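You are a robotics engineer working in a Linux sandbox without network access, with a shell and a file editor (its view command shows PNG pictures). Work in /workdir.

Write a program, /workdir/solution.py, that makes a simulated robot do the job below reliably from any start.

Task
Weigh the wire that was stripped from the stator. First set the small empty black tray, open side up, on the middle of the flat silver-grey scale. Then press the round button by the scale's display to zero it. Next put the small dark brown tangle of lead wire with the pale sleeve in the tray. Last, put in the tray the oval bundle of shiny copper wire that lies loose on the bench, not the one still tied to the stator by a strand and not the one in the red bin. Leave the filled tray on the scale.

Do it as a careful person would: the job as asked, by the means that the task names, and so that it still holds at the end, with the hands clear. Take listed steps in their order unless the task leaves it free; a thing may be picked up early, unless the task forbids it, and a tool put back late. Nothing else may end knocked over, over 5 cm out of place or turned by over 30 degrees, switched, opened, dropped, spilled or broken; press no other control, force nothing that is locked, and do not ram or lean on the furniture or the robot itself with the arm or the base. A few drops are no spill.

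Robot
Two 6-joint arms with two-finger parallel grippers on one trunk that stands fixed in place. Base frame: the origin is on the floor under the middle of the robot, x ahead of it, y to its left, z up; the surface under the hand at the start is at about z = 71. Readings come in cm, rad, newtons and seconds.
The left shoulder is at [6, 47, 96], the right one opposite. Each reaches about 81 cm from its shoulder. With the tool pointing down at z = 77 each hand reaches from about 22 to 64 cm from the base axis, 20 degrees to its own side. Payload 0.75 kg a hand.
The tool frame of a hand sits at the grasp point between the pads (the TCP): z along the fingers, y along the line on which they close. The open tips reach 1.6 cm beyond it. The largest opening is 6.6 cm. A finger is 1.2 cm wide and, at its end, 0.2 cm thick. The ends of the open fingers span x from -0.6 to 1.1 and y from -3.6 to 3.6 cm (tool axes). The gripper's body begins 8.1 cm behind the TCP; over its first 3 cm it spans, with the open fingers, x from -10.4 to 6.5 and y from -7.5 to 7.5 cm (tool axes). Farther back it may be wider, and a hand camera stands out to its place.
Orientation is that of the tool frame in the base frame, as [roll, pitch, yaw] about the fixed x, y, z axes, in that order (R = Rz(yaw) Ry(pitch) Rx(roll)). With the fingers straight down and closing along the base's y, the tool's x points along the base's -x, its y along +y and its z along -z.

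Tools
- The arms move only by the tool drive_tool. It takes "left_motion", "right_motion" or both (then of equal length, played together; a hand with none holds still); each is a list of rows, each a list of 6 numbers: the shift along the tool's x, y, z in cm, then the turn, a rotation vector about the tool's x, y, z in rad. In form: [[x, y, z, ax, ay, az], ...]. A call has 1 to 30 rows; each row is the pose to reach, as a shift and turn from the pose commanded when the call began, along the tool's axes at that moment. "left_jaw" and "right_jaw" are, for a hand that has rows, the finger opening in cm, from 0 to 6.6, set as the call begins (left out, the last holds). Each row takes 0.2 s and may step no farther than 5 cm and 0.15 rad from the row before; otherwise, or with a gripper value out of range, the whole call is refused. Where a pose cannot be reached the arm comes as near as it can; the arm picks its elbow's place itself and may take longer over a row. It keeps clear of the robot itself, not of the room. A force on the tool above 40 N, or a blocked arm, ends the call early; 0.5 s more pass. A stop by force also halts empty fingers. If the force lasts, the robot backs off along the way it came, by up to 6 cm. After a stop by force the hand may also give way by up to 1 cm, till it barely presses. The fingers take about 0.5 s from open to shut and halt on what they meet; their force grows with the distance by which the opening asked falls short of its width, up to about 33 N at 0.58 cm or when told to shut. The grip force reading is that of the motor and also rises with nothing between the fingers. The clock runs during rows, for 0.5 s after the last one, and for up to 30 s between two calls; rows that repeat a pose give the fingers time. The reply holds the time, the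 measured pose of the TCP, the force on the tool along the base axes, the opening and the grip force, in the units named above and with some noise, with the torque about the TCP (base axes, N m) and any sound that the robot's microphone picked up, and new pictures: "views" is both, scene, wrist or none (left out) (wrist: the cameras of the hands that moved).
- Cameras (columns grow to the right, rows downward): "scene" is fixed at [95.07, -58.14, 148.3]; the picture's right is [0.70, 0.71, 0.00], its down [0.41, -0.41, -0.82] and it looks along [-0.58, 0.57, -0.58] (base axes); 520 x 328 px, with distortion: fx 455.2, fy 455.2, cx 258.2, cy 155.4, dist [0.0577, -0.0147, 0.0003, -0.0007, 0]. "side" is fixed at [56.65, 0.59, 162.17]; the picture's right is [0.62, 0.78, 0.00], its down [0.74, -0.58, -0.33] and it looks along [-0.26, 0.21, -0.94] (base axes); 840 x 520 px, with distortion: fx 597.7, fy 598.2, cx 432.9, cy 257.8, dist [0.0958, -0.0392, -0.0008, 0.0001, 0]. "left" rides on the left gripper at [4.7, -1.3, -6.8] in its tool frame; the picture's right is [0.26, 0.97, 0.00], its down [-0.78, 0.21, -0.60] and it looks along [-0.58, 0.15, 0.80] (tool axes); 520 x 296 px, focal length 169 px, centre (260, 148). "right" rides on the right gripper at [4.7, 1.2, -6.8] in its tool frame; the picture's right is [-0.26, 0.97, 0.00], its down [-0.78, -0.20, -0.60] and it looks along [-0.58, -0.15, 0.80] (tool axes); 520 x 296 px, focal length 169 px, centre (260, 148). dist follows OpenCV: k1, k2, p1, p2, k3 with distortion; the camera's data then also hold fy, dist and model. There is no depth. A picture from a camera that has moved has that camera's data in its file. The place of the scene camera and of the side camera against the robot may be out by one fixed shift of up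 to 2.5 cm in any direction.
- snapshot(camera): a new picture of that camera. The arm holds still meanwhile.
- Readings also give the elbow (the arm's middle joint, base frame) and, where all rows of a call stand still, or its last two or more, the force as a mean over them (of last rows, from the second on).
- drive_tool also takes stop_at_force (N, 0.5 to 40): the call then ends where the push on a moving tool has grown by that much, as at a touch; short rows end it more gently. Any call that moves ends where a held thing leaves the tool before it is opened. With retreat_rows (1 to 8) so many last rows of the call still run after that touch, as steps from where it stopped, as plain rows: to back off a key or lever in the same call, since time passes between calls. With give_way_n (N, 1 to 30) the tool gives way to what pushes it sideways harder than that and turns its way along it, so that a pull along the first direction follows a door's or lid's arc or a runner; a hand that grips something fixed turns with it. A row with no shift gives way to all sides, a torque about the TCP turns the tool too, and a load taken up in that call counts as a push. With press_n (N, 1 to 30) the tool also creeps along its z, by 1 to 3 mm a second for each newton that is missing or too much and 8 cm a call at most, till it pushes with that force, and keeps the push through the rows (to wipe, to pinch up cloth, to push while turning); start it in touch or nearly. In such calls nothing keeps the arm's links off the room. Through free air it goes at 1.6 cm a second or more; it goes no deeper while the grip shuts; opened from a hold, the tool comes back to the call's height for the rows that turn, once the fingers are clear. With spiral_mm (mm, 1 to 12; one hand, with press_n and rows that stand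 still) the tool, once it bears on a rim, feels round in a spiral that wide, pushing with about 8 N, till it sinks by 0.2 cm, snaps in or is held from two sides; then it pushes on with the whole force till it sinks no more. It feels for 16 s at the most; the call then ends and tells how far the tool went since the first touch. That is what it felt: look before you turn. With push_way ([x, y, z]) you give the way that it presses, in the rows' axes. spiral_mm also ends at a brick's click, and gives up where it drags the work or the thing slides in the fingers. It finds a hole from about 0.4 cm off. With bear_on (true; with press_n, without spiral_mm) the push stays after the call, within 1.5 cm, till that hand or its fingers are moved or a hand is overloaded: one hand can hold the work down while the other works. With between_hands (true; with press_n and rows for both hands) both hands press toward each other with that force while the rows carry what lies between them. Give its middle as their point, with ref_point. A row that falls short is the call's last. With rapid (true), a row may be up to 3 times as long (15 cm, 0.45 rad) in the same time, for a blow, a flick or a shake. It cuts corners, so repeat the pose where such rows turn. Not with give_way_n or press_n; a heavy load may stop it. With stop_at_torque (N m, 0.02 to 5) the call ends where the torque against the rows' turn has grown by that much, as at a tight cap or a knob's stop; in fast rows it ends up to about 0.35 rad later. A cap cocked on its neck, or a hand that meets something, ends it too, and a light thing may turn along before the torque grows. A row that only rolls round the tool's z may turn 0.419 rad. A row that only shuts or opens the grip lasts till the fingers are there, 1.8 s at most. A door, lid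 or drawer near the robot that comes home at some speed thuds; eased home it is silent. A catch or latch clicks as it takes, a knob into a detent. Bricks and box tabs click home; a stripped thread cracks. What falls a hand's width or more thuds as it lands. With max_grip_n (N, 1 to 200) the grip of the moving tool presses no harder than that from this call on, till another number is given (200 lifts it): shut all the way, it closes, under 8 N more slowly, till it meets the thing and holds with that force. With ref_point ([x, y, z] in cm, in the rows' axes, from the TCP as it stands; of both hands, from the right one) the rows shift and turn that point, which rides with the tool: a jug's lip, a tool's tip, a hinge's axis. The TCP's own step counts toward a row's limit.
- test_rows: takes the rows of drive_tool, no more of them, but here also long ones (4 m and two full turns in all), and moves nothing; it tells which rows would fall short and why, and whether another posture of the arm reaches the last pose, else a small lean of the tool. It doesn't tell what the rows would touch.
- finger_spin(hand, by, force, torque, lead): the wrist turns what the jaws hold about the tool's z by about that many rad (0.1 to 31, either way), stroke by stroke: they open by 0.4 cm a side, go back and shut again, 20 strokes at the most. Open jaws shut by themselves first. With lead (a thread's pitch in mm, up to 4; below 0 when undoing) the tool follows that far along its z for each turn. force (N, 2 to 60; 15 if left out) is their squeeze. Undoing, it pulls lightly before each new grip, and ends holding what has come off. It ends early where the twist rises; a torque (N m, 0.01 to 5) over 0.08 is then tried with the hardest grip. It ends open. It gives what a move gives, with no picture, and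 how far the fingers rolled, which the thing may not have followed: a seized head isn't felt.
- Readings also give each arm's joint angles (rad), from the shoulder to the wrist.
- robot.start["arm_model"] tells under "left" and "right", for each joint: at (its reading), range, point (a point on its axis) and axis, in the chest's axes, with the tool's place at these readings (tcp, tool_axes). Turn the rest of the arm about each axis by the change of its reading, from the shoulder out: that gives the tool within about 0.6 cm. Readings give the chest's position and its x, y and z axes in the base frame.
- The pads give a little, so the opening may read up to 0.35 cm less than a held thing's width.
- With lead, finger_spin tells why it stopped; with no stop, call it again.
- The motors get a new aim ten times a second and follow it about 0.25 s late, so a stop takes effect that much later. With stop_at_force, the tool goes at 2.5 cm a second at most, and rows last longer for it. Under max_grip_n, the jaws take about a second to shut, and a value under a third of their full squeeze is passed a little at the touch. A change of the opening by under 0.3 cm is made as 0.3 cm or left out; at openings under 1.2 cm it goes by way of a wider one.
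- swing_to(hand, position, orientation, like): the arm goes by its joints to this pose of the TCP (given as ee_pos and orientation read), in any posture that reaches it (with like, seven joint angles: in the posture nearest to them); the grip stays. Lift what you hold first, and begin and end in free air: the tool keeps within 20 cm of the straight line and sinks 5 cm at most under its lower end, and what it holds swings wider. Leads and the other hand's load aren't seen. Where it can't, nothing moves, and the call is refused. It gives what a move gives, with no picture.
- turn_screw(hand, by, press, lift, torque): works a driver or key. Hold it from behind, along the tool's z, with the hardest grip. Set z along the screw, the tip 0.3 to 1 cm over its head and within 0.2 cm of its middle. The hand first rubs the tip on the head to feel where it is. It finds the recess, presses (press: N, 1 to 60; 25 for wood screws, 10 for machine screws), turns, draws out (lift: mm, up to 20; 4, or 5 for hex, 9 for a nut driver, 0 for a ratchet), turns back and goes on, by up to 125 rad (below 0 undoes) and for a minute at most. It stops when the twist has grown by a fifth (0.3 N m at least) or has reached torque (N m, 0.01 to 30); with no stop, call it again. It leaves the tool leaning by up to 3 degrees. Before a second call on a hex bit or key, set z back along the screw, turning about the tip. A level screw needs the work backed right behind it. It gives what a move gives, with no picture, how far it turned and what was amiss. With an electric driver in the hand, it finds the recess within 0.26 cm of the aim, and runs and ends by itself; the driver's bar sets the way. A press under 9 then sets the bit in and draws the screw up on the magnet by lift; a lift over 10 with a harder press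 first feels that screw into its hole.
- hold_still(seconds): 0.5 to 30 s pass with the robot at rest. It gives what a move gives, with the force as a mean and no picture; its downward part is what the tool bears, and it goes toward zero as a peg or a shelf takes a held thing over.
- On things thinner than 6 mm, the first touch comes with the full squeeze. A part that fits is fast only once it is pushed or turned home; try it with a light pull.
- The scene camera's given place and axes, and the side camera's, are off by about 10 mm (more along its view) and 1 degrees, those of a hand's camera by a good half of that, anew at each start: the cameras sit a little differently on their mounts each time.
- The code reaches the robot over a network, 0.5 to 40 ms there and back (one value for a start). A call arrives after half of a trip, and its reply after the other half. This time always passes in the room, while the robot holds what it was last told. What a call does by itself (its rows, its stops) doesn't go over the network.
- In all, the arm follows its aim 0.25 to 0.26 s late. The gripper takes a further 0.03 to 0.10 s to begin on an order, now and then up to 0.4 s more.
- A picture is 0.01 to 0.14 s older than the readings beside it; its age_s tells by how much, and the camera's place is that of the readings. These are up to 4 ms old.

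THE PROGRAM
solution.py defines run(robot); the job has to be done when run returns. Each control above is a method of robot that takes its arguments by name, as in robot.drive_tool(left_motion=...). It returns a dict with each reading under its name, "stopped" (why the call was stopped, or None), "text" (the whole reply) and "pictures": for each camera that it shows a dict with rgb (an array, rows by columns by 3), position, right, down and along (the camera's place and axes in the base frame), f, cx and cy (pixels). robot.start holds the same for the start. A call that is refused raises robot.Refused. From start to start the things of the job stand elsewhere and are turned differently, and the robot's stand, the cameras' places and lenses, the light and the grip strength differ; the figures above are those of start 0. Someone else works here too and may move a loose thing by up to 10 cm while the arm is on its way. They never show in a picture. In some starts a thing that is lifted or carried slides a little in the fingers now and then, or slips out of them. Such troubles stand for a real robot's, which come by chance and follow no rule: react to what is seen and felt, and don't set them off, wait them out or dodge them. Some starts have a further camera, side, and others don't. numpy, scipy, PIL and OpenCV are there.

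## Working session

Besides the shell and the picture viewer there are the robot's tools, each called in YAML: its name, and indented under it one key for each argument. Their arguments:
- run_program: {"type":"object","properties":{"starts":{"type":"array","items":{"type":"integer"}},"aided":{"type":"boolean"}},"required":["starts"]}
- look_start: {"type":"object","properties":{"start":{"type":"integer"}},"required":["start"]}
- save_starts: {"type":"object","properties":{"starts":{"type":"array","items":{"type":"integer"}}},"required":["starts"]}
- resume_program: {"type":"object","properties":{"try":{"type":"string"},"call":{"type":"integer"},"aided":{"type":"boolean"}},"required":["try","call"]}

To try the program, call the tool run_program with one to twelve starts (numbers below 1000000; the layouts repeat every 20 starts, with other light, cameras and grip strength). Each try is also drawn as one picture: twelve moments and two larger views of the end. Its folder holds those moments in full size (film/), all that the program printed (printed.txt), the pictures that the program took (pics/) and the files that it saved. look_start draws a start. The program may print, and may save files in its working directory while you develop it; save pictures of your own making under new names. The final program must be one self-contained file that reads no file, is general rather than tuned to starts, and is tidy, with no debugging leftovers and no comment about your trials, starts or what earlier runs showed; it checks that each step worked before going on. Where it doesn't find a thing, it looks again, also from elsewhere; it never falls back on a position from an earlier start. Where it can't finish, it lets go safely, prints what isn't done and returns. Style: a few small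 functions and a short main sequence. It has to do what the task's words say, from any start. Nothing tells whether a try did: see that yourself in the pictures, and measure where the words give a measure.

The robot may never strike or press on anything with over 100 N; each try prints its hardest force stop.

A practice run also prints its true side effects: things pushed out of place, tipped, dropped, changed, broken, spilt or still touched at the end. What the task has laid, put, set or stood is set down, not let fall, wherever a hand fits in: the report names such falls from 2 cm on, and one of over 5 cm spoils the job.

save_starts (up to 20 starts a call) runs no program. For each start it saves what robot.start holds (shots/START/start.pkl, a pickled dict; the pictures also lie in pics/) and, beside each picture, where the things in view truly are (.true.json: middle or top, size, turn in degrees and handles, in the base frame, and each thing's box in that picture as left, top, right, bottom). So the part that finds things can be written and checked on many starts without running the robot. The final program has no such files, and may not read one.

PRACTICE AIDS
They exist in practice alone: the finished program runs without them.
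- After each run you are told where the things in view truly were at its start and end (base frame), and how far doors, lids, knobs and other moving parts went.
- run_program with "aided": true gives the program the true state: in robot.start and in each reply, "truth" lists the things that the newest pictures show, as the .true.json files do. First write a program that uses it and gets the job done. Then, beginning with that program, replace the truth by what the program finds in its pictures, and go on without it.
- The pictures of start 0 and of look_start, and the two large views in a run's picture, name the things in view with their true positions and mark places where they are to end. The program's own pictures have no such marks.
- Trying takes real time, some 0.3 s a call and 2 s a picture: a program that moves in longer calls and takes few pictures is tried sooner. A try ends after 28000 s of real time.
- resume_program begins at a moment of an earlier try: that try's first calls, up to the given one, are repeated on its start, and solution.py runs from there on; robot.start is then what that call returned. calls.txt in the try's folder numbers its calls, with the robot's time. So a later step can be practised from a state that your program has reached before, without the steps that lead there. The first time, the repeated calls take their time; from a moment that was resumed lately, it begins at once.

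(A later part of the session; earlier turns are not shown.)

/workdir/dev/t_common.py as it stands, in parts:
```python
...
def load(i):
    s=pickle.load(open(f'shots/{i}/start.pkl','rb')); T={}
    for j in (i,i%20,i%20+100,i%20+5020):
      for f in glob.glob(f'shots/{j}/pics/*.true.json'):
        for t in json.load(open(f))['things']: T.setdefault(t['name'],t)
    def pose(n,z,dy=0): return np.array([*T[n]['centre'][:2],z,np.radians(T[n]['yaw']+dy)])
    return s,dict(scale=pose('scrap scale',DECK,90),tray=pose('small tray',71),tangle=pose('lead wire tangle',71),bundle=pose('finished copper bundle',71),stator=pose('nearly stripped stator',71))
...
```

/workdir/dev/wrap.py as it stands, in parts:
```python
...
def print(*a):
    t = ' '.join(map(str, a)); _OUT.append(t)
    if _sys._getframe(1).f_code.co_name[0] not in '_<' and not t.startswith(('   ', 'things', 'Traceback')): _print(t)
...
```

```bash
cd /workdir; cat dev/p1_vision.py
```

```text
"""Weigh the stripped wire: tray onto the scale, zero it, then the lead tangle and the copper bundle into the tray.

Lengths are cm and angles rad. A pose is (x, y, z, yaw), with z at the thing's foot. All places are kept in one
frame that is fixed to the scale; every camera and both hands are calibrated against the scale's outline.
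"""
import collections
import copy
import itertools

import cv2
import numpy as np
from scipy import ndimage
from scipy.optimize import least_squares
from scipy.spatial import ConvexHull
from scipy.spatial.transform import Rotation

BENCH = 71.0
DECK = BENCH + 1.8
UP = np.array([0.0, 0.0, 1.0])
PAN = np.array([1.8, 0.0, 0.0])  # middle of the weighing area; the scale's x points away from its display
DISPLAY = np.array([-8.6, 0.0, 0.0])
BUTTON = np.array([-8.6, -5.5, 0.25])
TRAY = np.array([7.5, 6.5, 3.0])  # half length, half width, height
WALL = 0.38
ZONE = np.array([43.0, 12.0, BENCH]), np.array([20.0, 48.0])  # middle and half size of the bench within reach

# Mixes of log red, green and blue.
GREY = np.array([1, 1, 1], np.float32) / 3
CREAM = np.array([-1, 2, -1], np.float32)
RED = np.array([1, -1, 0], np.float32)
WARM = np.array([1, 0, -1], np.float32)
YELLOW = np.array([-0.5, 1.5, -1], np.float32)
CELL = 0.15  # of the plans in which wire is looked for


# ---------------------------------------------------------------- geometry

def turn(vector):
    return cv2.Rodrigues(np.array(vector, float))[0]


def turn_between(start, end):
    return Rotation.from_matrix(end @ start.T).as_rotvec()


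def placed(points, pose):
    """Carry points from a thing's own frame to where the thing stands."""
    return np.asarray(points) @ turn(UP * pose[3]).T + pose[:3]


def apart(a, b):
    return np.hypot(a[0] - b[0], a[1] - b[1])


def lattice(*axes):
    return np.array(list(itertools.product(*axes)), float)


def outline(half_x, half_y, radius, step, middle=(0, 0, 0)):
    """Points and outward normals round a level rectangle with rounded corners."""
    x, y = half_x - radius, half_y - radius
    spots = [(s * x, t, s, 0) for s in (1, -1) for t in np.arange(step / 2 - y, y, step)]
    spots += [(t, s * y, 0, s) for s in (1, -1) for t in np.arange(step / 2 - x, x, step)]
    for angle in (np.arange(12) + 0.5) * np.pi / 6 if radius else ():
        c, s = np.cos(angle), np.sin(angle)
        spots.append((np.sign(c) * x, np.sign(s) * y, c, s))
    core, normals = (np.pad(part, ((0, 0), (0, 1))) for part in np.hsplit(np.array(spots), 2))
    return core + radius * normals + middle, normals


# ---------------------------------------------------------------- pictures

class View:
    """A picture in log colours, with its camera. Hidden pixels are NaN."""

    def __init__(self, picture):
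        self.eye = np.array(picture["position"], float)
        self.axes = np.array([picture[key] for key in ("right", "down", "along")], float)
        self.focal = np.array([picture["f"], picture.get("fy", picture["f"])])
        self.centre = np.array([picture["cx"], picture["cy"]])
        self.dist = picture.get("dist", np.zeros(5))
        self.colour = np.log(picture["rgb"].astype(np.float32) + 10)

    def moved(self, rotation, old, new):
        """The same picture, its camera turned about the point `old`, which is then shifted to `new`."""
        view = copy.copy(self)
        view.eye, view.axes = rotation @ (self.eye - old) + new, self.axes @ rotation.T
        return view

    def nudged(self, change, pivot):
        """The same for a shift and a turn about the pivot, given as six numbers."""
        return self.moved(turn(change[3:]), pivot, pivot + change[:3])

    def pixels(self, points):
        local = (points - self.eye) @ self.axes.T
        flat = local[..., :2] / np.maximum(local[..., 2:], 0.1)
        square = np.minimum((flat ** 2).sum(-1, keepdims=True), 2)
        return flat * (1 + self.dist[0] * square + self.dist[1] * square ** 2) * self.focal + self.centre

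    def read(self, pixels):
        return cv2.remap(self.colour, pixels.astype(np.float32), None, cv2.INTER_LINEAR, borderValue=(np.nan,) * 3)

    def without(self, points):
        """The same picture with the convex thing that has these corners hidden."""
        view = copy.copy(self)
        corners = cv2.convexHull(self.pixels(points).astype(np.int32))
        view.colour = cv2.fillConvexPoly(self.colour.copy(), corners, (np.nan,) * 3)
        return view

    def plan(self, middle, reach, cell):
        """The level plane round a point as seen from straight above, and the place of each of its cells."""
        x, y = (np.arange(-count, count + 1) * cell for count in np.rint(np.ones(2) * reach / cell))
        grid = np.stack(np.broadcast_arrays(middle[0] + x[:, None], middle[1] + y, middle[2]), -1)
        return self.read(self.pixels(grid)), grid


def blurred(image, cells):
    return cv2.GaussianBlur(image.astype(np.float32), (0, 0), cells)


def shaped(image, operation, across):
    """A morphological operation on a plan, with a disc that is so many cm across."""
    disc = cv2.getStructuringElement(cv2.MORPH_ELLIPSE, (int(across / CELL) | 1,) * 2)
    return cv2.morphologyEx(image.astype(np.float32), operation, disc)


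def search(view, tests, middle, reach, degrees, cell=0.4):
    """The pose that best passes the tests, and its score from -1 to 1.

    A test is (points, others, mix): in that mix of colours, each point is to be higher than its partner.
    """
    size, margin = 2 * np.rint(np.ones(2) * reach / cell).astype(int) + 1, round(15 / cell)
    layers = [[view.plan(middle + UP * side[0, 2], reach + margin * cell, cell)[0] @ mix for side in sides]
              for *sides, mix in tests]
    best = (None, -np.inf)
    for yaw in np.radians(degrees):
        total = np.zeros(size, np.float32)
        for (*sides, _), (first, second) in zip(tests, layers):
            high, low = (np.rint((side @ turn(UP * yaw).T)[:, :2] / cell).astype(int) + margin for side in sides)
            for (i, j), (k, m) in zip(high, low):
                step = first[i:i + size[0], j:j + size[1]] - second[k:k + size[0], m:m + size[1]]
                total += np.clip(cv2.patchNaNs(step, 0), -1, 1)
        total /= sum(len(test[0]) for test in tests)
        if total.max() > best[1]:
            shift = (np.array(np.unravel_index(total.argmax(), total.shape)) - size // 2) * cell
            best = (np.array([*(middle[:2] + shift), middle[2], yaw]), total.max())
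    return best


def snap(view, edges, pivot, spread, reaches=(6, 4, 2, 2)):
    """Shift and turn the camera about the pivot till a model's edges lie on those of the picture.

    edges is (points, tangents, sides): side 1 is darker to the right of the tangent, -1 to its left, 0 either.
    Returns the shift and turn, and the share of the edges that fit.
    """
    points, tangents, sides = edges
    change, spread = np.zeros(6), np.array(spread)

    def seen(change, points=points):
        return view.nudged(change, pivot).pixels(points)

    for reach in reaches:
        start = seen(change)
        across = (seen(change, points + 0.01 * tangents) - start) @ [[0, 1], [-1, 0]]
        across /= np.linalg.norm(across, axis=1, keepdims=True) + 1e-9
        steps = np.arange(-reach - 1, reach + 1.1, 0.25)
        profile = view.read(start[:, None] + steps[:, None] * across[:, None]) @ GREY
        drop, steps = np.nan_to_num(profile[:, :-8] - profile[:, 8:]), steps[4:-4]
        drop = np.where(sides[:, None], drop * sides[:, None], abs(drop))
        peak = np.argmax(drop * (1 - 0.4 * (steps / reach) ** 2), axis=1)
        visible = np.isfinite(profile).all(axis=1)
        weight = np.clip(drop[np.arange(len(peak)), peak] / 0.1, 0, 1) * visible * (abs(steps[peak]) < reach)

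        def misses(change):
            return ((seen(change) - start) * across).sum(axis=1) - steps[peak]

        change = least_squares(lambda c: np.r_[weight * misses(c) / (0.15 * reach + 0.2), c / spread],
                               change, loss="cauchy", x_scale=spread).x
    return change, np.sum((abs(misses(change)) < 1) & (weight > 0.3)) / max(visible.sum(), 0.3 * len(points))


# ---------------------------------------------------------------- finding things

def scale_edges(scale):
    parts = outline(11, 8.5, 2, 0.7), outline(1.2, 3.1, 0, 0.4, DISPLAY), outline(0.9, 0.9, 0.9, 1, BUTTON - 0.1 * UP)
    points, normals = (np.vstack(part) for part in zip(*parts))
    sides = np.concatenate([np.where(parts[0][0][:, 0] > 9, 0, 1), np.ones(len(parts[1][0])), -np.ones(12)])
    return placed(points, scale), np.cross(UP, normals) @ turn(UP * scale[3]).T, sides


def find_scale(view, middle, reach, degrees=range(0, 360, 5)):
    """A bright plate with a greenish display and a dark button."""
    rim, out = outline(11, 8.5, 2, 1.5)
    rim, out = rim[rim[:, 0] < 9], out[rim[:, 0] < 9]
    panel, beside = outline(1.2, 3.1, 0, 1.2, DISPLAY)
    knob, around = outline(0.9, 0.9, 0.9, 1, BUTTON)
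    tests = [(rim - 0.8 * out, rim + 0.8 * out, GREY * 8), (panel - 0.5 * beside, panel + 0.7 * beside, CREAM * 15),
             (knob + 0.7 * around, knob - 0.4 * around, GREY * 5)]
    scale, score = search(view, tests, middle, reach, degrees)
    change, share = snap(view, scale_edges(scale), scale[:3], [1, 1, 1.5, 0.03, 0.03, 0.1], (8, 6, 4, 2, 2))
    return scale - [change[0], change[1], 0, change[5]] if score > 0.5 and share > 0.7 else None


def aligned(view, scale, spread):
    """The view with its camera moved so that the scale, which it shows nearly in place, lies where it should."""
    change, share = snap(view, scale_edges(scale), view.eye, spread, (8, 6, 4, 2, 2))
    return view.nudged(change, view.eye) if share > 0.8 else None


def registered(view, scale, spread):
    """The same for a camera that may be some centimetres and degrees off."""
    seen = find_scale(view, scale[:3], 8, np.degrees(scale[3]) + np.arange(-12, 13, 3))
    if seen is None:
        return None
    return aligned(view.moved(turn(UP * (scale[3] - seen[3])), seen[:3], scale[:3]), scale, spread)


def tray_edges(tray, eye):
    """The top edge of each wall's dark face: the inner or the outer one, whichever is turned to the camera."""
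    points, normals = outline(TRAY[0], TRAY[1], 1.2, 0.5, UP * TRAY[2])
    points, normals = placed(points, tray), normals @ turn(UP * tray[3]).T
    outer = ((eye - points) * normals).sum(axis=1) > 0
    return points - WALL * normals * ~outer[:, None], np.cross(UP, normals), np.where(outer, 1, -1)


def find_tray(view, middle, reach):
    """Four walls that are darker than both the floor within and the ground without."""
    wall, out = outline(TRAY[0] - 0.35, TRAY[1] - 0.35, 1, 1.5, UP * 1.5)
    tests = [(wall + 2.4 * out, wall, GREY * 2), (wall - 2.4 * out, wall, GREY * 2)]
    tray, score = search(view, tests, middle, reach, range(0, 180, 4))
    edges, rim = tray_edges(tray, view.eye), tray[:3] + UP * TRAY[2]
    fits = [snap(view, edges, rim, [1, 1, 0.6, 0.03, 0.03, 0.1], (first, 6, 4, 2, 2)) for first in (6, 12, 20)]
    change, share = max(fits, key=lambda fit: fit[1] - 0.04 * abs(fit[0][2]))
    return tray - [change[0], change[1], 0, change[5]] if score > 0.35 and share > 0.82 else None


def find_stator(view, middle, reach):
    """An upright ring whose two cream winding frames stand out from its steel core and from the bench."""
    tests, hub = [], 8 * UP
    for x, z in (1.6, 7.3), (5.0, 6.7), (7.5, 4.5), (8.2, 1.5), (8.2, -1.5), (7.5, -4.5), (5.0, -6.7), (1.6, -7.3):
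        frame = lattice((-x, x), (-3.8, 3.8), [z])
        tests.append((hub + frame, hub + frame * [1.35, 1, 1.35], YELLOW * 8 + GREY * 2))
        tests += [(hub + frame, hub + frame * [1.1, share, 1.1], YELLOW * 12) for share in (0.1, 0.45) if z > 0]
    view = copy.copy(view)
    view.colour = blurred(view.colour, 1)
    stator, score = search(view, tests, middle, reach, range(0, 180, 6), cell=0.6)
    return stator if score > 0.38 else None


def oval(points, eye, half_height):
    """Pose, length and width of the lying oval thing whose outline covers these points of its middle plane."""
    middle = points.mean(axis=0)
    slant = (middle - eye)[:2] / (middle - eye)[2] * half_height
    squares, axes = np.linalg.eigh(4 * np.cov(points[:, :2].T, bias=True) - np.outer(slant, slant))
    width, length = 2 * np.sqrt(np.maximum(squares, 0))
    return np.array([*(middle - UP * half_height), np.arctan2(axes[1, 1], axes[0, 1])]), length, width


def balanced_plan(view, middle, reach):
    """A plan with the bench's colour taken out, its grid, and where it is hidden."""
    plan, grid = view.plan(middle, reach, CELL)
    hidden = np.isnan(plan[..., 0])
    return np.nan_to_num(plan - (0 if hidden.all() else np.median(plan[~hidden], axis=0))), grid, hidden


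def copper(plan):
    mask = (plan @ RED > 0.25) & (plan @ WARM > 0.45) & (plan @ CREAM < -0.1)
    return shaped(shaped(mask, cv2.MORPH_CLOSE, 1.2), cv2.MORPH_OPEN, 2) > 0


def find_bundle(view, middle, reach):
    """The loose bundle is a copper oval of 10 by 5 cm; the ball that hangs on the stator is a third smaller."""
    plan, grid, hidden = balanced_plan(view, middle + 2.3 * UP, reach + 6)
    labels, count = ndimage.label(copper(plan))
    cut = set(labels[ndimage.binary_dilation(hidden, border_value=1)])
    ovals = [oval(grid[labels == k], view.eye, 2.3) for k in range(1, count + 1) if k not in cut]
    return next((pose for pose, length, width in ovals if 9.1 < length < 13 and 45 < length * width < 80), None)


def wire_and_sleeve(plan):
    """How much each cell looks like the tangle's dark maroon wire, and whether it is of a short pale sleeve."""
    grey, cream = blurred(plan @ GREY, 0.12 / CELL), blurred(plan @ CREAM, 0.25 / CELL)
    ground = cv2.resize(ndimage.median_filter(cream[::5, ::5], 11), cream.shape[::-1])
    maroon, dark = np.minimum(ground, 0.03) - cream, shaped(grey, cv2.MORPH_BLACKHAT, 4)
    wire = np.clip(np.min([maroon / 0.1, dark / 0.45, (0.6 - blurred(plan @ WARM, 0.2 / CELL)) / 0.2], axis=0), 0, 1)
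    labels, _ = ndimage.label(shaped(shaped(grey, cv2.MORPH_TOPHAT, 2) > 0.3, cv2.MORPH_OPEN, 0.6))
    area = np.bincount(labels.ravel())[labels] * CELL ** 2
    return wire, (labels > 0) & (0.8 < area) & (area < 5.2) & (maroon < 0.03)


def find_tangle(view, middle, reach):
    """The tangle is a small patch of wire together with the sleeve that it touches, if that isn't underneath."""
    plan, grid, hidden = balanced_plan(view, middle + 1.3 * UP, reach + 4)
    free = shaped(copper(plan) | hidden, cv2.MORPH_DILATE, 1.3) == 0
    wire, sleeve = (part * free for part in wire_and_sleeve(plan))
    likeness = blurred(wire, 0.6 / CELL) * (0.5 + 0.5 * shaped(blurred(sleeve, 0.4 / CELL), cv2.MORPH_DILATE, 5))
    seed = np.unravel_index(likeness.argmax(), likeness.shape)
    near = np.linalg.norm(grid - grid[seed], axis=2) < 3.8
    labels, _ = ndimage.label(shaped(near & ((wire > 0.4) | sleeve), cv2.MORPH_CLOSE, 0.9))
    if likeness[seed] < 0.38 or not labels[seed]:
        return None
    pose, length, width = oval(grid[labels == labels[seed]], view.eye, 1.3)
    return pose if 2.8 < length < 7.5 and 1.4 < width < 5 else None


def shows_zero(view, scale):
    """Whether the display's text is as short as "0 g"; the tray's weight takes twice the width."""
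    display, _ = view.moved(turn(-UP * scale[3]), scale[:3], np.zeros(3)).plan(DISPLAY, np.array([0.8, 2.8]), 0.05)
    ink = (display @ GREY).min(axis=0)
    columns = np.flatnonzero(ink < (ink.min() + np.median(display @ GREY)) / 2)
    return columns.size > 0 and 2.1 < 0.05 * np.ptp(columns) < 2.95
```

```bash
cd /workdir; cat > dev/fs.py <<'E'
import pickle,sys,numpy as np
np.set_printoptions(precision=2,suppress=True,linewidth=200)
L=pickle.load(open(f'runs/{sys.argv[1]}/log.pkl','rb'))
a,b=int(sys.argv[2]),int(sys.argv[3])
for e in L:
    if e['kind']=='call' and a<=e['n']<=b:
        r=e['reply']; kw=e['kw']
        side='left' if 'left_motion' in kw else 'right'
        print('#',e['n'],e['name'],side,{k:(len(v) if isinstance(v,list) else v) for k,v in kw.items()})
        if e['name']=='drive_tool':
            if len(sys.argv)>4: print(np.array(kw[side+'_motion']))
            print('  t',r['time_s'],'pos',r[side+'_ee_pos'],'ori',r[side+'_orientation'],'F',r[side+'_force'],'T',r[side+'_torque'],'q',r[side+'_joint angles'],'elbow',r[side+'_elbow'],r['stopped'])
E
python dev/fs.py 013_start562 29 33 rows; grep -n "STOP" -B14 -A14 runs/013_start541/out.txt | tail -50; python dev/fs.py 013_start541 69 72 rows
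```

```text
# 29 drive_tool right {'right_motion': 5, 'right_jaw': 2.0}
[[0. 0. 0. 0. 0. 0.]
 [0. 0. 0. 0. 0. 0.]
 [0. 0. 0. 0. 0. 0.]
 [0. 0. 0. 0. 0. 0.]
 [0. 0. 0. 0. 0. 0.]]
  t 53.1 pos [36.84, 2.28, 74.77] ori [3.137, -0.196, 1.66] F [-4.8, -7.3, 5.9] T [-0.27, 0.2, 0.01] q [0.97, 0.977, 0.0, 1.059, 0.148, 0.955, 2.375] elbow [21.9, -23.7, 107.82] None
# 30 drive_tool right {'right_motion': 7}
[[ 0.83  0.42 -2.25 -0.02  0.02 -0.  ]
 [ 1.03  0.41 -3.51 -0.02  0.02 -0.  ]
 [ 1.66  0.63 -5.55 -0.03  0.03 -0.01]
 [ 1.93  0.62 -7.28 -0.03  0.03 -0.01]
 [ 2.12  0.6  -8.54 -0.03  0.03 -0.01]
 [ 2.19  0.6  -9.   -0.03  0.03 -0.01]
 [ 2.19  0.6  -9.   -0.03  0.03 -0.01]]
  t 55.0 pos [36.91, 2.06, 81.04] ori [-3.14, -0.19, 1.658] F [-3.0, -3.5, -9.7] T [0.33, -0.17, -0.08] q [0.967, 0.871, 0.0, 1.042, 0.14, 1.084, 2.393] elbow [21.2, -24.99, 110.69] None
# 31 drive_tool right {'right_motion': 28}
[[  0.06  -0.07  -0.05   0.     0.    -0.01]
 [  0.06  -0.07  -0.2    0.01   0.    -0.03]
 [  0.06  -0.07  -0.44   0.01   0.01  -0.06]
 [  0.06  -0.07  -0.78   0.02   0.01  -0.11]
 [  0.06  -0.08  -1.2    0.03   0.01  -0.17]
 [  0.06  -0.08  -1.71   0.04   0.01  -0.25]
 [  0.06  -0.09  -2.29   0.05   0.02  -0.33]
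 [  0.06  -0.09  -2.94   0.06   0.02  -0.42]
 [  0.06  -0.1   -3.65   0.07   0.02  -0.53]
 [  0.06  -0.11  -4.41   0.09   0.02  -0.63]
 [ -0.63  -0.28  -3.4    0.13  -0.    -0.75]
 [ -0.61  -0.27  -4.23   0.14  -0.01  -0.86]
 [ -0.47  -0.42  -5.05   0.16  -0.01  -0.99]
 [ -0.45  -0.41  -5.89   0.17  -0.02  -1.11]
 [ -0.43  -0.4   -6.74   0.18  -0.02  -1.23]
 [ -0.41  -0.39  -7.56   0.2   -0.03  -1.35]
 [ -0.39  -0.38  -8.36   0.21  -0.05  -1.46]
 [ -0.38  -0.37  -9.12   0.23  -0.06  -1.57]
 [ -0.36  -0.36  -9.83   0.24  -0.07  -1.67]
 [ -0.34  -0.35 -10.48   0.25  -0.09  -1.77]
 [ -0.33  -0.35 -11.06   0.26  -0.1   -1.85]
 [ -0.32  -0.34 -11.57   0.27  -0.11  -1.92]
 [ -0.3   -0.34 -11.99   0.28  -0.13  -1.98]
 [  0.11  -0.29 -14.14   0.25  -0.14  -2.03]
 [  0.11  -0.29 -14.38   0.25  -0.15  -2.07]
 [  0.11  -0.3  -14.53   0.25  -0.15  -2.09]
 [  0.11  -0.3  -14.58   0.25  -0.15  -2.09]
 [  0.11  -0.3  -14.58   0.25  -0.15  -2.09]]
  t 61.9 pos [37.05, -0.64, 95.92] ori [-3.094, -0.012, -2.527] F [-2.8, -3.8, -2.8] T [0.22, -0.11, 0.03] q [0.995, 0.874, 0.0, 0.522, -0.038, 1.775, 0.372] elbow [20.6, -24.5, 110.69] stopped in row 28 (right hand): the force on the tool passed its limit at 40 N (the readings are from after the stop); the commanded pose is now the measured one
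# 32 drive_tool right {'right_motion': 9}
[[ 0.04  0.15 -0.57  0.   -0.02  0.02]
 [-0.03  0.59 -0.06  0.02 -0.04  0.08]
 [-0.13  1.25  0.7   0.03 -0.08  0.16]
 [-0.25  2.03  1.59  0.05 -0.12  0.26]
 [-0.37  2.81  2.49  0.06 -0.17  0.36]
 [-0.47  3.47  3.25  0.06 -0.21  0.45]
 [-0.42  3.92  5.66  0.09 -0.21  0.5 ]
 [-0.44  4.07  5.84  0.09 -0.22  0.52]
 [-0.44  4.07  5.84  0.09 -0.22  0.52]]
  t 63.6 pos [36.73, -0.32, 94.47] ori [-3.074, 0.007, -2.601] F [-0.8, 0.2, -0.2] T [-0.1, -0.05, -0.03] q [1.011, 0.853, 0.0, 0.611, -0.065, 1.702, 0.463] elbow [20.1, -24.5, 111.21] stopped in row 4 (right hand): the force on the tool passed its limit at 40 N (the readings are from after the stop); the commanded pose is now the measured one
# 33 drive_tool right {'right_motion': 8}
[[ 0.02  0.16 -0.59  0.   -0.02  0.02]
 [-0.02  0.68 -0.15  0.01 -0.05  0.09]
 [-0.08  1.44  0.49  0.02 -0.09  0.18]
 [-0.15  2.27  1.2   0.03 -0.14  0.28]
 [-0.21  3.03  1.84  0.04 -0.18  0.37]
 [-0.26  3.55  2.28  0.04 -0.22  0.43]
 [-0.27  3.74  2.44  0.04 -0.23  0.45]
 [-0.27  3.74  2.44  0.04 -0.23  0.45]]
  t 66.1 pos [35.16, 2.56, 90.52] ori [-3.079, 0.248, -3.037] F [14.8, 30.5, 1.5] T [-0.3, 0.24, -0.06] q [1.122, 0.813, 0.0, 0.838, -0.246, 1.417, 1.054] elbow [17.2, -23.71, 112.3] None
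57-#33 t66 l persist/tare/view_display/look_from/travel 6 to [37.81  4.16 82.57] err [-0.01  0.11  0.45] deg [ 0.3 -0.2 -0.3] F [-6.5  8.4  3.6] gap 6.6
58-calibrated left [ 0.4   1.73 -0.25] [3.83 0.31 0.66]
59-#35 grip 0.0 -> 0.0 21.9
60-#36 t70 l persist/tare/move 5 to [37.81  4.16 76.57] err [-0.2  -0.02 -0.45] deg [0.  0.2 0.1] F [-1.8  2.6  4.2] gap 0.0
61-#37 t71 l persist/tare/move 1 to [37.81  4.16 76.57] err [ 0.24  0.05 -0.01] deg [ 0.4 -0.2 -0.1] F [-5.8  6.7 -6.1] gap 0.0
62:   #38 STOP None HEARD click
63-#38 t72 l persist/tare/touch 5 to [37.81  4.16 73.67] err [ 0.15 -0.18  0.7 ] deg [-0.6 -0.1 -0.1] F [-3.4  4.5 10.6] gap 0.0
64-#39 t75 l persist/tare/move 8 to [37.81  4.16 82.57] err [-0.04  0.2  -0.24] deg [-0.1  0.3  0.1] F [-2.3  1.8 -8.4] gap 0.0
65-#40 t76 l persist/tare/view_display/look_from/travel 1 to [37.81  4.16 82.57] err [ 0.06 -0.16  0.41] deg [-0.1 -0.3  0. ] F [-13.9  20.7  -0.5] gap 0.0
66-#41 grip 6.6 -> 6.6 0.1
67-calibrated left [ 0.54  1.65 -0.33] [4.17 1.02 0.6 ]
68-plan tangle left pick [52.1  51.31 72.77] z [-0.14  0.21 -0.97] x [-0.54  0.81  0.25] place [45.65 12.75 74.95] z [-0.17  0.18 -0.97] x [-0.68  0.69  0.25]
69-#43 t84 l persist/put/approach/look_from/travel 21 to [53.28 49.52 81.66] err [-0.08 -0.52 -1.  ] deg [-1.8  0.7  0.2] F [21.  -0.9 -5. ] gap 6.6
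70-find tangle persist/put/approach [ 52.17  51.97  71.   132.79]
71-#45 grip 5.0 -> 5.0 0.0
72-#46 t87 l persist/put/carry/move 3 to [53.4  50.64 77.61] err [-0.08 -0.01  0.03] deg [ 0.2  0.  -0.3] F [-18.4  -0.3   3.6] gap 5.0
73-#47 t89 l persist/put/carry/touch 9 to [52.56 51.55 72.77] err [0.01 0.07 0.26] deg [-0.  -0.1  0.1] F [ 5.  -0.8  4. ] gap 5.0
74-#48 grip 0.0 -> 2.09 31.7
75-   TRUTH lead wire tangle [51.9, 50.3, 78.8] -47.0 0
76-#49 t93 l persist/put/carry/move 6 to [52.56 51.55 79.67] err [-0.09  0.14 -0.2 ] deg [0.  0.4 0.4] F [-3.7 -0.6 -8.5] gap 2.09
--
94-#59 t114 l persist/put/approach/look_from/travel 9 to [53.62 30.54 82.86] err [-0.16 -0.3  -0.  ] deg [-0.4  0.3  0. ] F [-21.8   4.6   1.6] gap 6.59
95-find bundle persist/put/approach None
96-#61 t119 l persist/put/approach/sightings/park/travel 21 to [ 33.53  46.29 101.67] err [-0.04  0.21  0.43] deg [-0.5 -1.1 -0.4] F [12.4  1.2  3. ] gap 6.59
97-find bundle persist/put/approach/sightings [50.83 25.59 71.   86.17]
98-plan bundle left pick [50.8  25.96 73.24] z [-0.21 -0.23 -0.95] x [-0.02 -0.97  0.24] place [49.91  9.34 75.42] z [ 0.2   0.24 -0.95] x [-0.03  0.97  0.24]
99-#63 t125 l persist/put/approach/look_from/travel 20 to [53.51 26.69 83.83] err [-0.2   0.3  -1.07] deg [0.5 1.3 0.2] F [-22.4   7.3   1. ] gap 6.59
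100-find bundle persist/put/approach [51.63 25.91 71.   87.72]
101-#65 grip 6.6 -> 6.59 0.0
102-#66 t128 l persist/put/carry/move 4 to [52.61 27.48 77.99] err [ 0.01 -0.1   0.18] deg [-0.  -0.1 -0.2] F [ 5.6 -2.2  4. ] gap 6.59
103-#67 t130 l persist/put/carry/touch 9 to [51.6  26.28 73.24] err [ 0.11  0.08 -0.08] deg [-0.   0.1  0.2] F [1.9 0.3 4.1] gap 6.59
104-#68 grip 0.0 -> 5.05 32.0
105-   TRUTH finished copper bundle [50.7, 24.2, 79.8] -91.0 0
106-#69 t134 l persist/put/carry/move 6 to [51.6  26.28 80.14] err [-0.1   0.12 -0.56] deg [0.1 0.1 0.2] F [ 6.9 -1.6 -9.3] gap 5.05
107-   TRUTH finished copper bundle [49.5, 11.2, 80.0] 119.0 4
108:   #70 STOP stopped in row 30 (left hand): the force on the tool passed its limit at 40 N (the readings are from after the stop); the commanded pose is now the measured one HEARD None
109-   TRUTH finished copper bundle [49.1, 24.1, 81.6] -98.0 4
110-   TRUTH finished copper bundle [50.5, 24.3, 80.4] -92.0 4
111-#72 t150 l persist/put/carry/set_down/travel 33 to [51.6  26.28 80.14] err [-0.29  0.2  -0.15] deg [-0.2  0.  -0. ] F [-20.    6.1   1.3] gap 4.97
112-#73 t151 l persist/put/carry/set_down/move 1 to [51.6  26.28 80.14] err [-0.13  0.22 -0.04] deg [0.1 0.3 0. ] F [-19.6   7.1   0.9] gap 4.97
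113-   TRUTH finished copper bundle [50.9, 23.9, 73.5] -92.0 4
114-#74 t154 l persist/put/carry/set_down/touch 12 to [51.6  26.28 73.14] err [ 0.09 -0.22 -0.05] deg [0.1 0.1 0. ] F [-18.    6.5   4.5] gap 4.97
115-#75 grip 6.17 -> 6.17 0.0
116-#76 t158 l persist/put/carry/let_go/move 6 to [51.78 26.   80.19] err [ 0.15 -0.08 -0.28] deg [-0. -0.  0.] F [-1.9  1.5 -7.3] gap 6.17
117-Trouble with 'put the bundle in the tray': stopped in row 30 (left hand): the force on the tool passed its limit at 40 N (the readings are from after the stop); the commanded pose is now the measured one
118-plan bundle left pick [51.71 26.12 73.39] z [-0.2   0.01 -0.98] x [-0.04 -1.    0.  ] place [49.87  9.28 75.57] z [ 0.2  -0.   -0.98] x [0.02 1.   0.  ]
119-#77 t160 l persist/put/approach/look_from/travel 4 to [54.22 23.6  83.74] err [0.09 0.1  0.2 ] deg [-0.1 -0.4  0.3] F [-25.7  12.2  -2.1] gap 6.17
120-find bundle persist/put/approach [51.1  25.61 71.   87.29]
121-#79 grip 6.6 -> 6.58 0.0
122-#80 t164 l persist/put/carry/move 6 to [52.09 25.98 78.29] err [-0.19 -0.07  0.03] deg [ 0.2  0.3 -0. ] F [ 22.9 -11.   -5.2] gap 6.58
# 69 drive_tool left {'left_motion': 7}
[[ 0.77 -0.19 -2.03  0.03  0.    0.01]
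 [ 1.16  0.07 -3.2   0.03  0.    0.01]
 [ 1.68  0.43 -4.8   0.03  0.    0.01]
 [ 2.42  0.46 -6.73  0.04  0.01  0.01]
 [ 2.8   0.74 -7.9   0.04  0.01  0.01]
 [ 2.94  0.84 -8.33  0.04  0.01  0.01]
 [ 2.94  0.84 -8.33  0.04  0.01  0.01]]
  t 134.1 pos [50.95, 24.75, 79.92] ori [2.951, -0.316, -1.572] F [6.9, -1.6, -9.3] T [-0.11, -0.29, 0.16] q [0.319, 0.773, 0.0, 1.311, 0.389, 1.175, 1.684] elbow [29.9, 39.08, 113.31] None
# 70 drive_tool left {'left_motion': 30}
[[-0.65  0.24  1.59 -0.03 -0.01 -0.  ]
 [-0.57  0.24  1.61 -0.03 -0.01  0.01]
 [-0.44  0.25  1.65 -0.04 -0.02  0.04]
 [-0.26  0.26  1.71 -0.05 -0.02  0.07]
 [-0.02  0.27  1.78 -0.06 -0.03  0.11]
 [ 0.26  0.28  1.87 -0.07 -0.04  0.16]
 [ 0.58  0.29  1.98 -0.09 -0.05  0.22]
 [ 0.95  0.3   2.09 -0.11 -0.07  0.29]
 [ 1.37  0.32  2.22 -0.13 -0.08  0.37]
 [ 1.82  0.34  2.37 -0.15 -0.1   0.45]
 [ 2.31  0.35  2.52 -0.17 -0.12  0.54]
 [ 2.83  0.37  2.68 -0.2  -0.13  0.63]
 [ 3.39  0.4   2.86 -0.22 -0.15  0.74]
 [ 3.97  0.42  3.04 -0.25 -0.17  0.84]
 [ 4.57  0.44  3.23 -0.28 -0.2   0.95]
 [ 5.19  0.46  3.42 -0.31 -0.22  1.06]
 [ 5.83  0.49  3.62 -0.33 -0.24  1.18]
 [ 6.47  0.51  3.82 -0.36 -0.26  1.3 ]
 [ 7.13  0.54  4.03 -0.4  -0.29  1.42]
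 [ 7.78  0.56  4.23 -0.43 -0.31  1.54]
 [ 8.44  0.58  4.44 -0.46 -0.33  1.66]
 [ 9.08  0.61  4.64 -0.49 -0.36  1.78]
 [ 9.77  0.54  4.87 -0.51 -0.38  1.89]
 [10.4   0.56  5.06 -0.54 -0.4   2.01]
 [11.64  0.64  3.83 -0.54 -0.44  2.12]
 [12.23  0.66  4.01 -0.57 -0.46  2.23]
 [12.79  0.69  4.18 -0.59 -0.48  2.33]
 [13.32  0.71  4.34 -0.62 -0.5   2.43]
 [13.81  0.73  4.49 -0.64 -0.52  2.52]
 [13.81  0.73  4.49 -0.64 -0.52  2.52]]
  t 141.8 pos [49.54, 10.4, 79.89] ori [2.951, -0.192, 2.071] F [-5.3, 5.5, -0.8] T [0.02, -0.16, 0.01] q [0.782, 1.117, 0.0, 0.607, -0.237, 1.548, -0.286] elbow [27.0, 26.19, 103.8] stopped in row 30 (left hand): the force on the tool passed its limit at 40 N (the readings are from after the stop); the commanded pose is now the measured one
# 71 drive_tool left {'left_motion': 30}
[[ 0.07  0.1  -0.84  0.   -0.01 -0.01]
 [ 0.35 -0.01 -1.08  0.01 -0.01 -0.03]
 [ 0.8  -0.2  -1.46  0.01 -0.   -0.05]
 [ 1.38 -0.42 -1.93  0.02  0.01 -0.09]
 [ 2.2  -0.59 -2.43  0.04  0.02 -0.14]
 [ 2.95 -0.81 -2.97  0.05  0.04 -0.2 ]
 [ 3.72 -0.98 -3.48  0.07  0.05 -0.27]
 [ 4.5  -1.09 -3.91  0.09  0.07 -0.35]
 [ 5.24 -1.12 -4.25  0.12  0.09 -0.44]
 [ 5.95 -1.07 -4.48  0.14  0.11 -0.53]
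 [ 6.61 -0.92 -4.61  0.17  0.13 -0.63]
 [ 7.23 -0.71 -4.63  0.2   0.15 -0.73]
 [ 7.81 -0.43 -4.58  0.23  0.17 -0.84]
 [ 8.28 -0.07 -4.45  0.26  0.19 -0.96]
 [ 8.84  0.28 -4.31  0.29  0.22 -1.08]
 [ 9.4   0.65 -4.16  0.32  0.24 -1.19]
 [ 9.95  1.01 -4.    0.35  0.27 -1.31]
 [10.51  1.38 -3.84  0.39  0.29 -1.43]
 [11.05  1.75 -3.67  0.42  0.32 -1.55]
 [11.55  2.13 -3.47  0.45  0.34 -1.66]
 [12.    2.53 -3.23  0.48  0.36 -1.77]
 [12.37  2.96 -2.93  0.51  0.38 -1.88]
 [12.65  3.44 -2.54  0.53  0.41 -1.98]
 [12.82  3.95 -2.06  0.56  0.42 -2.07]
 [12.89  3.97  0.02  0.57  0.48 -2.16]
 [12.86  4.54  0.67  0.58  0.49 -2.23]
 [12.74  5.13  1.37  0.6   0.51 -2.3 ]
 [12.32  6.02  1.79  0.63  0.51 -2.36]
 [12.11  6.55  2.46  0.64  0.52 -2.41]
 [12.11  6.55  2.46  0.64  0.52 -2.41]]
  t 148.9 pos [49.41, 24.58, 81.58] ori [2.953, -0.323, -1.676] F [-18.3, 4.5, 2.6] T [0.16, 0.23, -0.2] q [0.335, 0.721, 0.0, 1.353, 0.38, 1.213, 1.607] elbow [28.91, 38.98, 114.62] None
# 72 drive_tool left {'left_motion': 5}
[[-0.37 -0.59  0.32  0.01  0.01 -0.04]
 [-0.65 -1.06  0.58  0.02  0.01 -0.07]
 [-0.82 -1.35  0.74  0.02  0.02 -0.08]
 [-0.88 -1.45  0.8   0.02  0.02 -0.09]
 [-0.88 -1.45  0.8   0.02  0.02 -0.09]]
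  t 150.4 pos [50.76, 24.83, 80.33] ori [2.953, -0.321, -1.576] F [-20.0, 6.1, 1.3] T [-0.1, -0.27, 0.12] q [0.318, 0.759, 0.0, 1.323, 0.394, 1.176, 1.677] elbow [29.71, 39.19, 113.71] None
```

```bash
cd /workdir; sed -n '/plan bundle/,$p' runs/013_start477/out.txt | cut -c1-230; grep -n "tangle" runs/013_start477/out.txt | cut -c1-230; grep "TRUTH small" runs/013_start477/out.txt
```

```text
plan bundle left pick [46.39 21.51 73.24] z [-0.24 -0.2  -0.95] x [-0.97  0.03  0.24] place [44.05  3.45 75.42] z [ 0.18 -0.25 -0.95] x [-0.08 -0.97  0.24]
#60 t118 l persist/put/approach/look_from/travel 10 to [47.25 24.18 83.83] err [-0.03 -0.17 -0.03] deg [-0.6  0.  -0.3] F [-23.5   9.6   0.8] gap 6.58
find bundle persist/put/approach [ 44.78  21.97  71.   176.78]
#62 grip 6.6 -> 6.58 0.1
#63 t121 l persist/put/carry/move 5 to [46.43 22.79 77.99] err [-0.01 -0.01 -0.01] deg [ 0.3  0.3 -0.1] F [-18.1  10.    4.2] gap 6.58
#64 t124 l persist/put/carry/touch 9 to [45.14 21.9  73.24] err [0.01 0.   0.04] deg [-0.   0.4  0.1] F [ 4.7 -1.7  4.8] gap 6.58
   TRUTH finished copper bundle [45.9, 19.7, 73.3] -1.0 0
#65 grip 0.0 -> 4.99 32.6
   TRUTH finished copper bundle [46.0, 19.6, 79.8] -1.0 0
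#66 t127 l persist/put/carry/move 6 to [45.14 21.9  80.14] err [ 0.    0.02 -0.61] deg [-0.1 -0.2 -0. ] F [ 23.6 -12.   -9.6] gap 4.99
   TRUTH finished copper bundle [46.3, -0.1, 79.4] 89.0 10
#67 t132 l persist/put/carry/set_down/travel 20 to [44.05  3.45 80.14] err [-0.24  0.33 -0.78] deg [ 1.1  0.8 -0. ] F [ 23.1 -24.1  -7.1] gap 4.99
   TRUTH finished copper bundle [46.5, -0.4, 80.2] 89.0 9
#68 t133 l persist/put/carry/set_down/move 1 to [44.05  3.45 80.14] err [-0.12  0.02 -0.01] deg [ 0.2 -0.1  0. ] F [ 24.2 -25.6  -7.1] gap 4.99
   TRUTH finished copper bundle [46.8, -0.7, 76.4] 89.0 6
#69 t136 l persist/put/carry/set_down/touch 8 to [44.05  3.45 75.32] err [ 0.16 -0.33  1.01] deg [-0.6 -0.5  0.3] F [-15.1  17.2   4.3] gap 4.97
   TRUTH lead wire tangle [48.6, 6.1, 74.4] 63.0 0
   TRUTH finished copper bundle [46.7, -0.6, 75.5] 92.0 0
#70 grip 6.17 -> 6.16 0.2
#71 t139 l persist/put/carry/let_go/move 7 to [44.39  2.81 83.53] err [ 0.   -0.15  0.21] deg [ 0.1 -0.  -0.3] F [-0.9  1.4 -8.4] gap 6.16
#72 t144 l persist/put/inspect/look_at/look_from/travel 19 to [35.82  4.73 95.8 ] err [0.09 0.08 0.72] deg [-0.9 -1.2  0.5] F [-18.   23.7  -8.3] gap 6.16
find scale persist/put/inspect [41.16  4.58 72.8  -1.08]
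find tray persist/put/inspect [44.23  3.05 72.8  88.37]
find tangle persist/put/inspect [49.51  8.61 73.18 59.31]
find bundle persist/put/inspect None
Trouble with 'put the bundle in the tray': the bundle isn't seen at its place
plan bundle left pick [44.16  2.22 75.62] z [-0.01 -0.48 -0.88] x [ 0.03  0.88 -0.48] place [44.56  1.67 75.62] z [ 0.33 -0.35 -0.88] x [-0.6   0.64 -0.48]
#74 t151 l persist/put/approach/look_from/travel 21 to [44.4  10.72 83.63] err [-0.15 -0.17 -0.05] deg [-0.5  0.7 -0.2] F [ 0.6 -0.8  5. ] gap 6.16
find bundle persist/put/approach [ 45.17   1.92  73.18 107.21]
#76 t156 l persist/park/travel 21 to [ 30.6   46.84 102.26] err [-0.31  0.22 -0.1 ] deg [-0.7 -0.3 -0.2] F [ 2.4 -0.1 -9.2] gap 6.16
Done.
things {'bench': array([ 0.,  0., 71.,  0.]), 'plinth': array([-2.41,  2.19, 71.  ,  0.  ]), 'scale': array([41.02,  4.75, 72.8 , -0.46]), 'stator': array([ 29.2,  27.6,  71. , 126. ]), 'tray': array([44.23,  3.05, 72.8 , 88.37]),
16:find tangle persist/survey [ 43.74  36.71  71.   103.01]
40:find tangle persist/put/inspect None
53:plan tangle left pick [44.01 36.34 73.09] z [-0.19 -0.04 -0.98] x [-0.23  0.97  0.  ] place [45.18  8.32 75.27] z [ 0.2  -0.   -0.98] x [-0.01 -1.    0.  ]
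56:find tangle persist/put/approach [ 42.07  37.51  71.   105.22]
60:   TRUTH lead wire tangle [44.3, 35.0, 72.1] -69.0 0
62:   TRUTH lead wire tangle [44.1, 35.0, 78.1] -71.0 6
64:   TRUTH lead wire tangle [50.4, 8.9, 78.3] 77.0 3
65:   TRUTH lead wire tangle [47.9, 6.1, 78.3] 92.0 4
67:   TRUTH lead wire tangle [47.7, 5.7, 78.3] 92.0 4
70:   TRUTH lead wire tangle [48.5, 4.7, 76.9] 92.0 1
73:   TRUTH lead wire tangle [49.2, 4.5, 76.8] 91.0 4
75:   TRUTH lead wire tangle [48.1, 5.9, 74.4] 75.0 0
81:find tangle persist/put/inspect [48.62  7.21 73.18 88.06]
99:   TRUTH lead wire tangle [48.6, 6.1, 74.4] 63.0 0
106:find tangle persist/put/inspect [49.51  8.61 73.18 59.31]
114:things {'bench': array([ 0.,  0., 71.,  0.]), 'plinth': array([-2.41,  2.19, 71.  ,  0.  ]), 'scale': array([41.02,  4.75, 72.8 , -0.46]), 'stator': array([ 29.2,  27.6,  71. , 126. ]), 'tray': array([44.23,  3.05, 72.8 , 88.3
   TRUTH small tray [37.7, -24.0, 76.3] -110.0 0
   TRUTH small tray [42.5, 2.2, 76.4] -90.0 1
   TRUTH small tray [42.5, 2.4, 74.4] -91.0 1
   TRUTH small tray [43.4, 1.6, 74.3] -91.0 0
   TRUTH small tray [44.0, 1.5, 74.3] -91.0 0
```

```bash
cd /workdir; sed -n '1,84p' runs/013_start477/out.txt | cut -c1-220; ls runs/013_start477; cat runs/013_start477/printed.txt | tail -20
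```

```text
camera left True [-0.2  -0.21 -0.04  0.    0.    0.  ]
camera right True [-0.76 -0.43  1.03  0.   -0.01  0.01]
#3 t3 l persist/survey/sightings/park/travel 11 to [ 33.01  44.65 102.  ] err [ 0.    0.07 -0.1 ] deg [-0.7  0.1 -0.1] F [15.  -1.3  1.3] gap 6.6
#4 t6 r persist/survey/sightings/park/travel 11 to [ 33.01 -44.65 102.  ] err [-0.02 -0.01 -0.01] deg [0.9 0.1 0.2] F [13.   1.6  3.9] gap 6.6
find scale persist/survey/sightings [41.02  4.75 72.8  -0.46]
#6 t11 r persist/survey/calibrate/look_at/look_from/travel 17 to [34.96  1.25 95.8 ] err [ 0.26 -0.09 -1.14] deg [-1.7 -0.2 -0.2] F [-15.4 -27.   -6.4] gap 6.6
camera right True [-0.76 -0.43  1.03  0.   -0.01  0.01]
calibrated right [-0.21  2.17  0.38] [-1.91  0.49 -0.06]
#9 t15 r persist/survey/calibrate/look_at/look_from/park/travel 17 to [ 32.8  -42.48 102.38] err [-0.14  0.05 -0.31] deg [1.4 0.2 0. ] F [10.4  0.9 -1.3] gap 6.6
#10 t19 l persist/survey/calibrate/look_at/look_from/travel 15 to [34.02  4.75 95.8 ] err [ 0.15  0.13 -0.73] deg [0.9 0.  0.1] F [-13.3  20.7  -4.1] gap 6.6
camera left True [-0.2  -0.21 -0.04  0.    0.    0.  ]
calibrated left [-2.41  2.19  0.26] [-2.52 -4.76  2.67]
#13 t23 l persist/survey/park/travel 15 to [ 30.6   46.84 102.26] err [-0.16 -0.14  0.03] deg [-0.7  0.3  0.2] F [  0.7  -1.5 -10.8] gap 6.6
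find stator persist/survey [ 28.  27.  71. 132.]
find tray persist/survey [ 37.39 -22.2   71.    70.48]
find tangle persist/survey [ 43.74  36.71  71.   103.01]
find bundle persist/survey [  46.02   21.56   71.   -178.81]
#16 t26 l persist/survey/look_at/look_from/travel 8 to [ 21.  27. 106.] err [-0.01  0.06 -0.27] deg [0.8 0.  0.1] F [-6.7 10.3 -8.6] gap 6.6
find stator persist/survey [ 29.2  27.6  71.  126. ]
plan tray right pick [ 35.34 -29.23  73.62] z [ 0.  0. -1.] x [-0.94  0.33  0.  ] place [43.18 -2.58 75.42] z [ 0.  0. -1.] x [-1.    0.01  0.  ]
#18 t29 l persist/put/approach/look_from/park/travel 8 to [ 30.6   46.84 102.26] err [ 0.05  0.03 -0.28] deg [-0.7  0.6 -0.1] F [-12.5   0.2  -4.7] gap 6.6
#19 t32 r persist/put/approach/look_from/travel 9 to [ 34.56 -21.2   91.  ] err [ 0.04 -0.24 -0.29] deg [-0.8 -0.   0.2] F [-9.4 -8.1  0.8] gap 6.6
find tray persist/put/approach [ 37.91 -21.89  71.    70.2 ]
#21 grip 3.6 -> 3.59 0.0
#22 t37 r persist/put/carry/move 12 to [ 35.83 -28.91  78.62] err [-0.07  0.18  0.18] deg [ 0.1  0.3 -0.2] F [2.1 2.2 6.7] gap 3.59
#23 t39 r persist/put/carry/touch 9 to [ 35.83 -28.91  73.62] err [0.09 0.06 0.01] deg [ 0.4 -0.2 -0.2] F [-7.7 -3.6  7.7] gap 3.59
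#24 grip 0.0 -> 0.34 32.4
   TRUTH small tray [37.7, -24.0, 76.3] -110.0 0
#25 t42 r persist/put/carry/move 4 to [ 35.83 -28.91  77.62] err [-0.03 -0.11 -0.25] deg [ 0.1  0.3 -0.2] F [ -0.5   0.4 -14. ] gap 0.34
   TRUTH small tray [42.5, 2.2, 76.4] -90.0 1
#26 t45 r persist/put/carry/set_down/travel 10 to [43.18 -2.58 77.62] err [-0.02 -0.2  -0.22] deg [-0.5 -0.4  0.5] F [-16.8 -18.1   2.8] gap 0.34
   TRUTH small tray [42.5, 2.4, 74.4] -91.0 1
#27 t47 r persist/put/carry/set_down/touch 4 to [43.18 -2.58 75.32] err [-0.02  0.    0.02] deg [-0.3 -0.   0.1] F [-14.5 -15.6   5.5] gap 0.34
#28 grip 2.0 -> 2.03 0.0
#29 t50 r persist/put/carry/let_go/move 6 to [43.2  -2.49 82.34] err [-0.08 -0.08 -0.6 ] deg [-0.3  0.4 -0.4] F [ 4.2  3.7 -8.6] gap 2.03
#30 t53 r persist/put/inspect/look_at/look_from/travel 7 to [35.82  4.73 95.8 ] err [-0.13  0.01  0.72] deg [ 0.3 -0.7  0.2] F [-10.2 -17.6  -3. ] gap 2.03
#31 grip 6.6 -> 6.6 0.1
find scale persist/put/inspect [41.04  4.97 72.8   0.42]
find tray persist/put/inspect [42.5   4.34 72.8  89.18]
find tangle persist/put/inspect None
find bundle persist/put/inspect None
#33 t58 r persist/tare/view_display/look_from/travel 6 to [32.8  -0.69 82.57] err [-0.08 -0.09 -0.57] deg [-0.8  0.6  0. ] F [3.2 7.8 2.8] gap 6.6
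calibrated right [0.2  1.48 0.11] [ 0.22  1.9  -0.35]
#35 grip 0.0 -> 0.0 25.7
#36 t61 r persist/tare/move 5 to [32.8  -0.69 76.57] err [0.24 0.13 0.81] deg [ 1.1 -0.6  0.1] F [ -6.3 -12.6   6. ] gap 0.0
#37 t62 r persist/tare/move 1 to [32.8  -0.69 76.57] err [-0.03  0.08  0.11] deg [ 0.2 -0.6 -0.4] F [ -5.7 -10.2   4.6] gap 0.0
   #38 STOP None HEARD click
#38 t64 r persist/tare/touch 5 to [32.8  -0.69 73.67] err [0.1  0.2  0.74] deg [-0.1  0.3  0.4] F [-13.7 -22.3  16.1] gap 0.0
#39 t66 r persist/tare/move 8 to [32.8  -0.69 82.57] err [ 0.04 -0.01 -0.73] deg [-0.6  0.7  0.1] F [ 1.7  3.1 -8.8] gap 0.0
#40 t67 r persist/tare/view_display/look_from/travel 1 to [32.8  -0.69 82.57] err [-0.01 -0.03  0.04] deg [-0.2 -0.1  0.1] F [11.4 18.7 -5.3] gap 0.0
#41 grip 6.6 -> 6.6 0.1
calibrated right [0.25 1.4  0.07] [ 0.42  2.07 -0.34]
plan tangle left pick [44.01 36.34 73.09] z [-0.19 -0.04 -0.98] x [-0.23  0.97  0.  ] place [45.18  8.32 75.27] z [ 0.2  -0.   -0.98] x [-0.01 -1.    0.  ]
#43 t74 r persist/put/approach/look_from/park/travel 17 to [ 33.26 -43.25 102.07] err [-0.12 -0.17 -0.04] deg [ 1.9 -0.2 -0.1] F [ 3.8  1.6 -7.7] gap 6.6
#44 t79 l persist/put/approach/look_from/travel 17 to [45.87 37.2  81.78] err [ 0.17 -0.07  0.13] deg [-0.1 -0.2  0.2] F [-19.2   5.9   2.1] gap 6.6
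find tangle persist/put/approach [ 42.07  37.51  71.   105.22]
#46 grip 5.0 -> 4.99 0.0
#47 t82 l persist/put/carry/move 4 to [43.32 37.41 77.99] err [-0.11  0.11 -0.25] deg [ 0.2  0.  -0.3] F [ 7.2 -0.8  4. ] gap 4.99
#48 t84 l persist/put/carry/touch 8 to [42.36 37.15 73.09] err [ 0.07 -0.09  0.4 ] deg [0.2 0.1 0.2] F [ 7.8 -1.   8.7] gap 4.99
   TRUTH lead wire tangle [44.3, 35.0, 72.1] -69.0 0
#49 grip 0.0 -> 2.08 33.1
   TRUTH lead wire tangle [44.1, 35.0, 78.1] -71.0 6
#50 t88 l persist/put/carry/move 6 to [42.36 37.15 79.99] err [-0.05 -0.14 -0.2 ] deg [ 0.1  0.5 -0. ] F [ -2.2   0.8 -10.3] gap 1.95
   TRUTH lead wire tangle [50.4, 8.9, 78.3] 77.0 3
   TRUTH lead wire tangle [47.9, 6.1, 78.3] 92.0 4
#52 t97 l persist/put/carry/set_down/travel 36 to [45.18  8.32 79.99] err [0.24 0.39 0.03] deg [ 1.  -0.3  0. ] F [-21.3  23.7   2. ] gap 1.9
   TRUTH lead wire tangle [47.7, 5.7, 78.3] 92.0 4
#53 t98 l persist/put/carry/set_down/move 1 to [45.18  8.32 79.99] err [ 0.01 -0.03  0.02] deg [ 0.1 -0.1  0.1] F [ 6.3 -6.6 -2.5] gap 1.9
   TRUTH small tray [43.4, 1.6, 74.3] -91.0 0
   TRUTH lead wire tangle [48.5, 4.7, 76.9] 92.0 1
#54 t100 l persist/put/carry/set_down/touch 8 to [45.18  8.32 75.17] err [ 0.8  -0.93  3.4 ] deg [-2.2 -2.7 -0.1] F [-7.9  8.5 26.7] gap 1.9
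   TRUTH small tray [44.0, 1.5, 74.3] -91.0 0
   TRUTH lead wire tangle [49.2, 4.5, 76.8] 91.0 4
#55 grip 3.1 -> 3.12 0.5
   TRUTH lead wire tangle [48.1, 5.9, 74.4] 75.0 0
#56 t104 l persist/put/carry/let_go/move 9 to [46.02  7.13 85.47] err [-0.24 -0.04 -0.68] deg [0.4 0.4 0.1] F [ 14.7 -14.4  -4.4] gap 3.09
#57 t109 l persist/put/inspect/look_at/look_from/travel 20 to [35.82  4.73 95.8 ] err [0.02 0.23 0.45] deg [-0.5 -0.7  0.4] F [-21.   28.2  -9. ] gap 3.09
#58 grip 6.6 -> 6.58 0.1
find scale persist/put/inspect [41.13  4.62 72.8  -0.82]
find tray persist/put/inspect [43.99  3.09 72.8  88.07]
find tangle persist/put/inspect [48.62  7.21 73.18 88.06]
find bundle persist/put/inspect None
plan bundle left pick [46.39 21.51 73.24] z [-0.24 -0.2  -0.95] x [-0.97  0.03  0.24] place [44.05  3.45 75.42] z [ 0.18 -0.25 -0.95] x [-0.08 -0.97  0.24]
#60 t118 l persist/put/approach/look_from/travel 10 to [47.25 24.18 83.83] err [-0.03 -0.17 -0.03] deg [-0.6  0.  -0.3] F [-23.5   9.6   0.8] gap 6.58
calls.txt
film
film.png
log.pkl
out.txt
pics
printed.txt
solution.py
Trouble with 'put the bundle in the tray': the bundle isn't seen at its place
Done.
```

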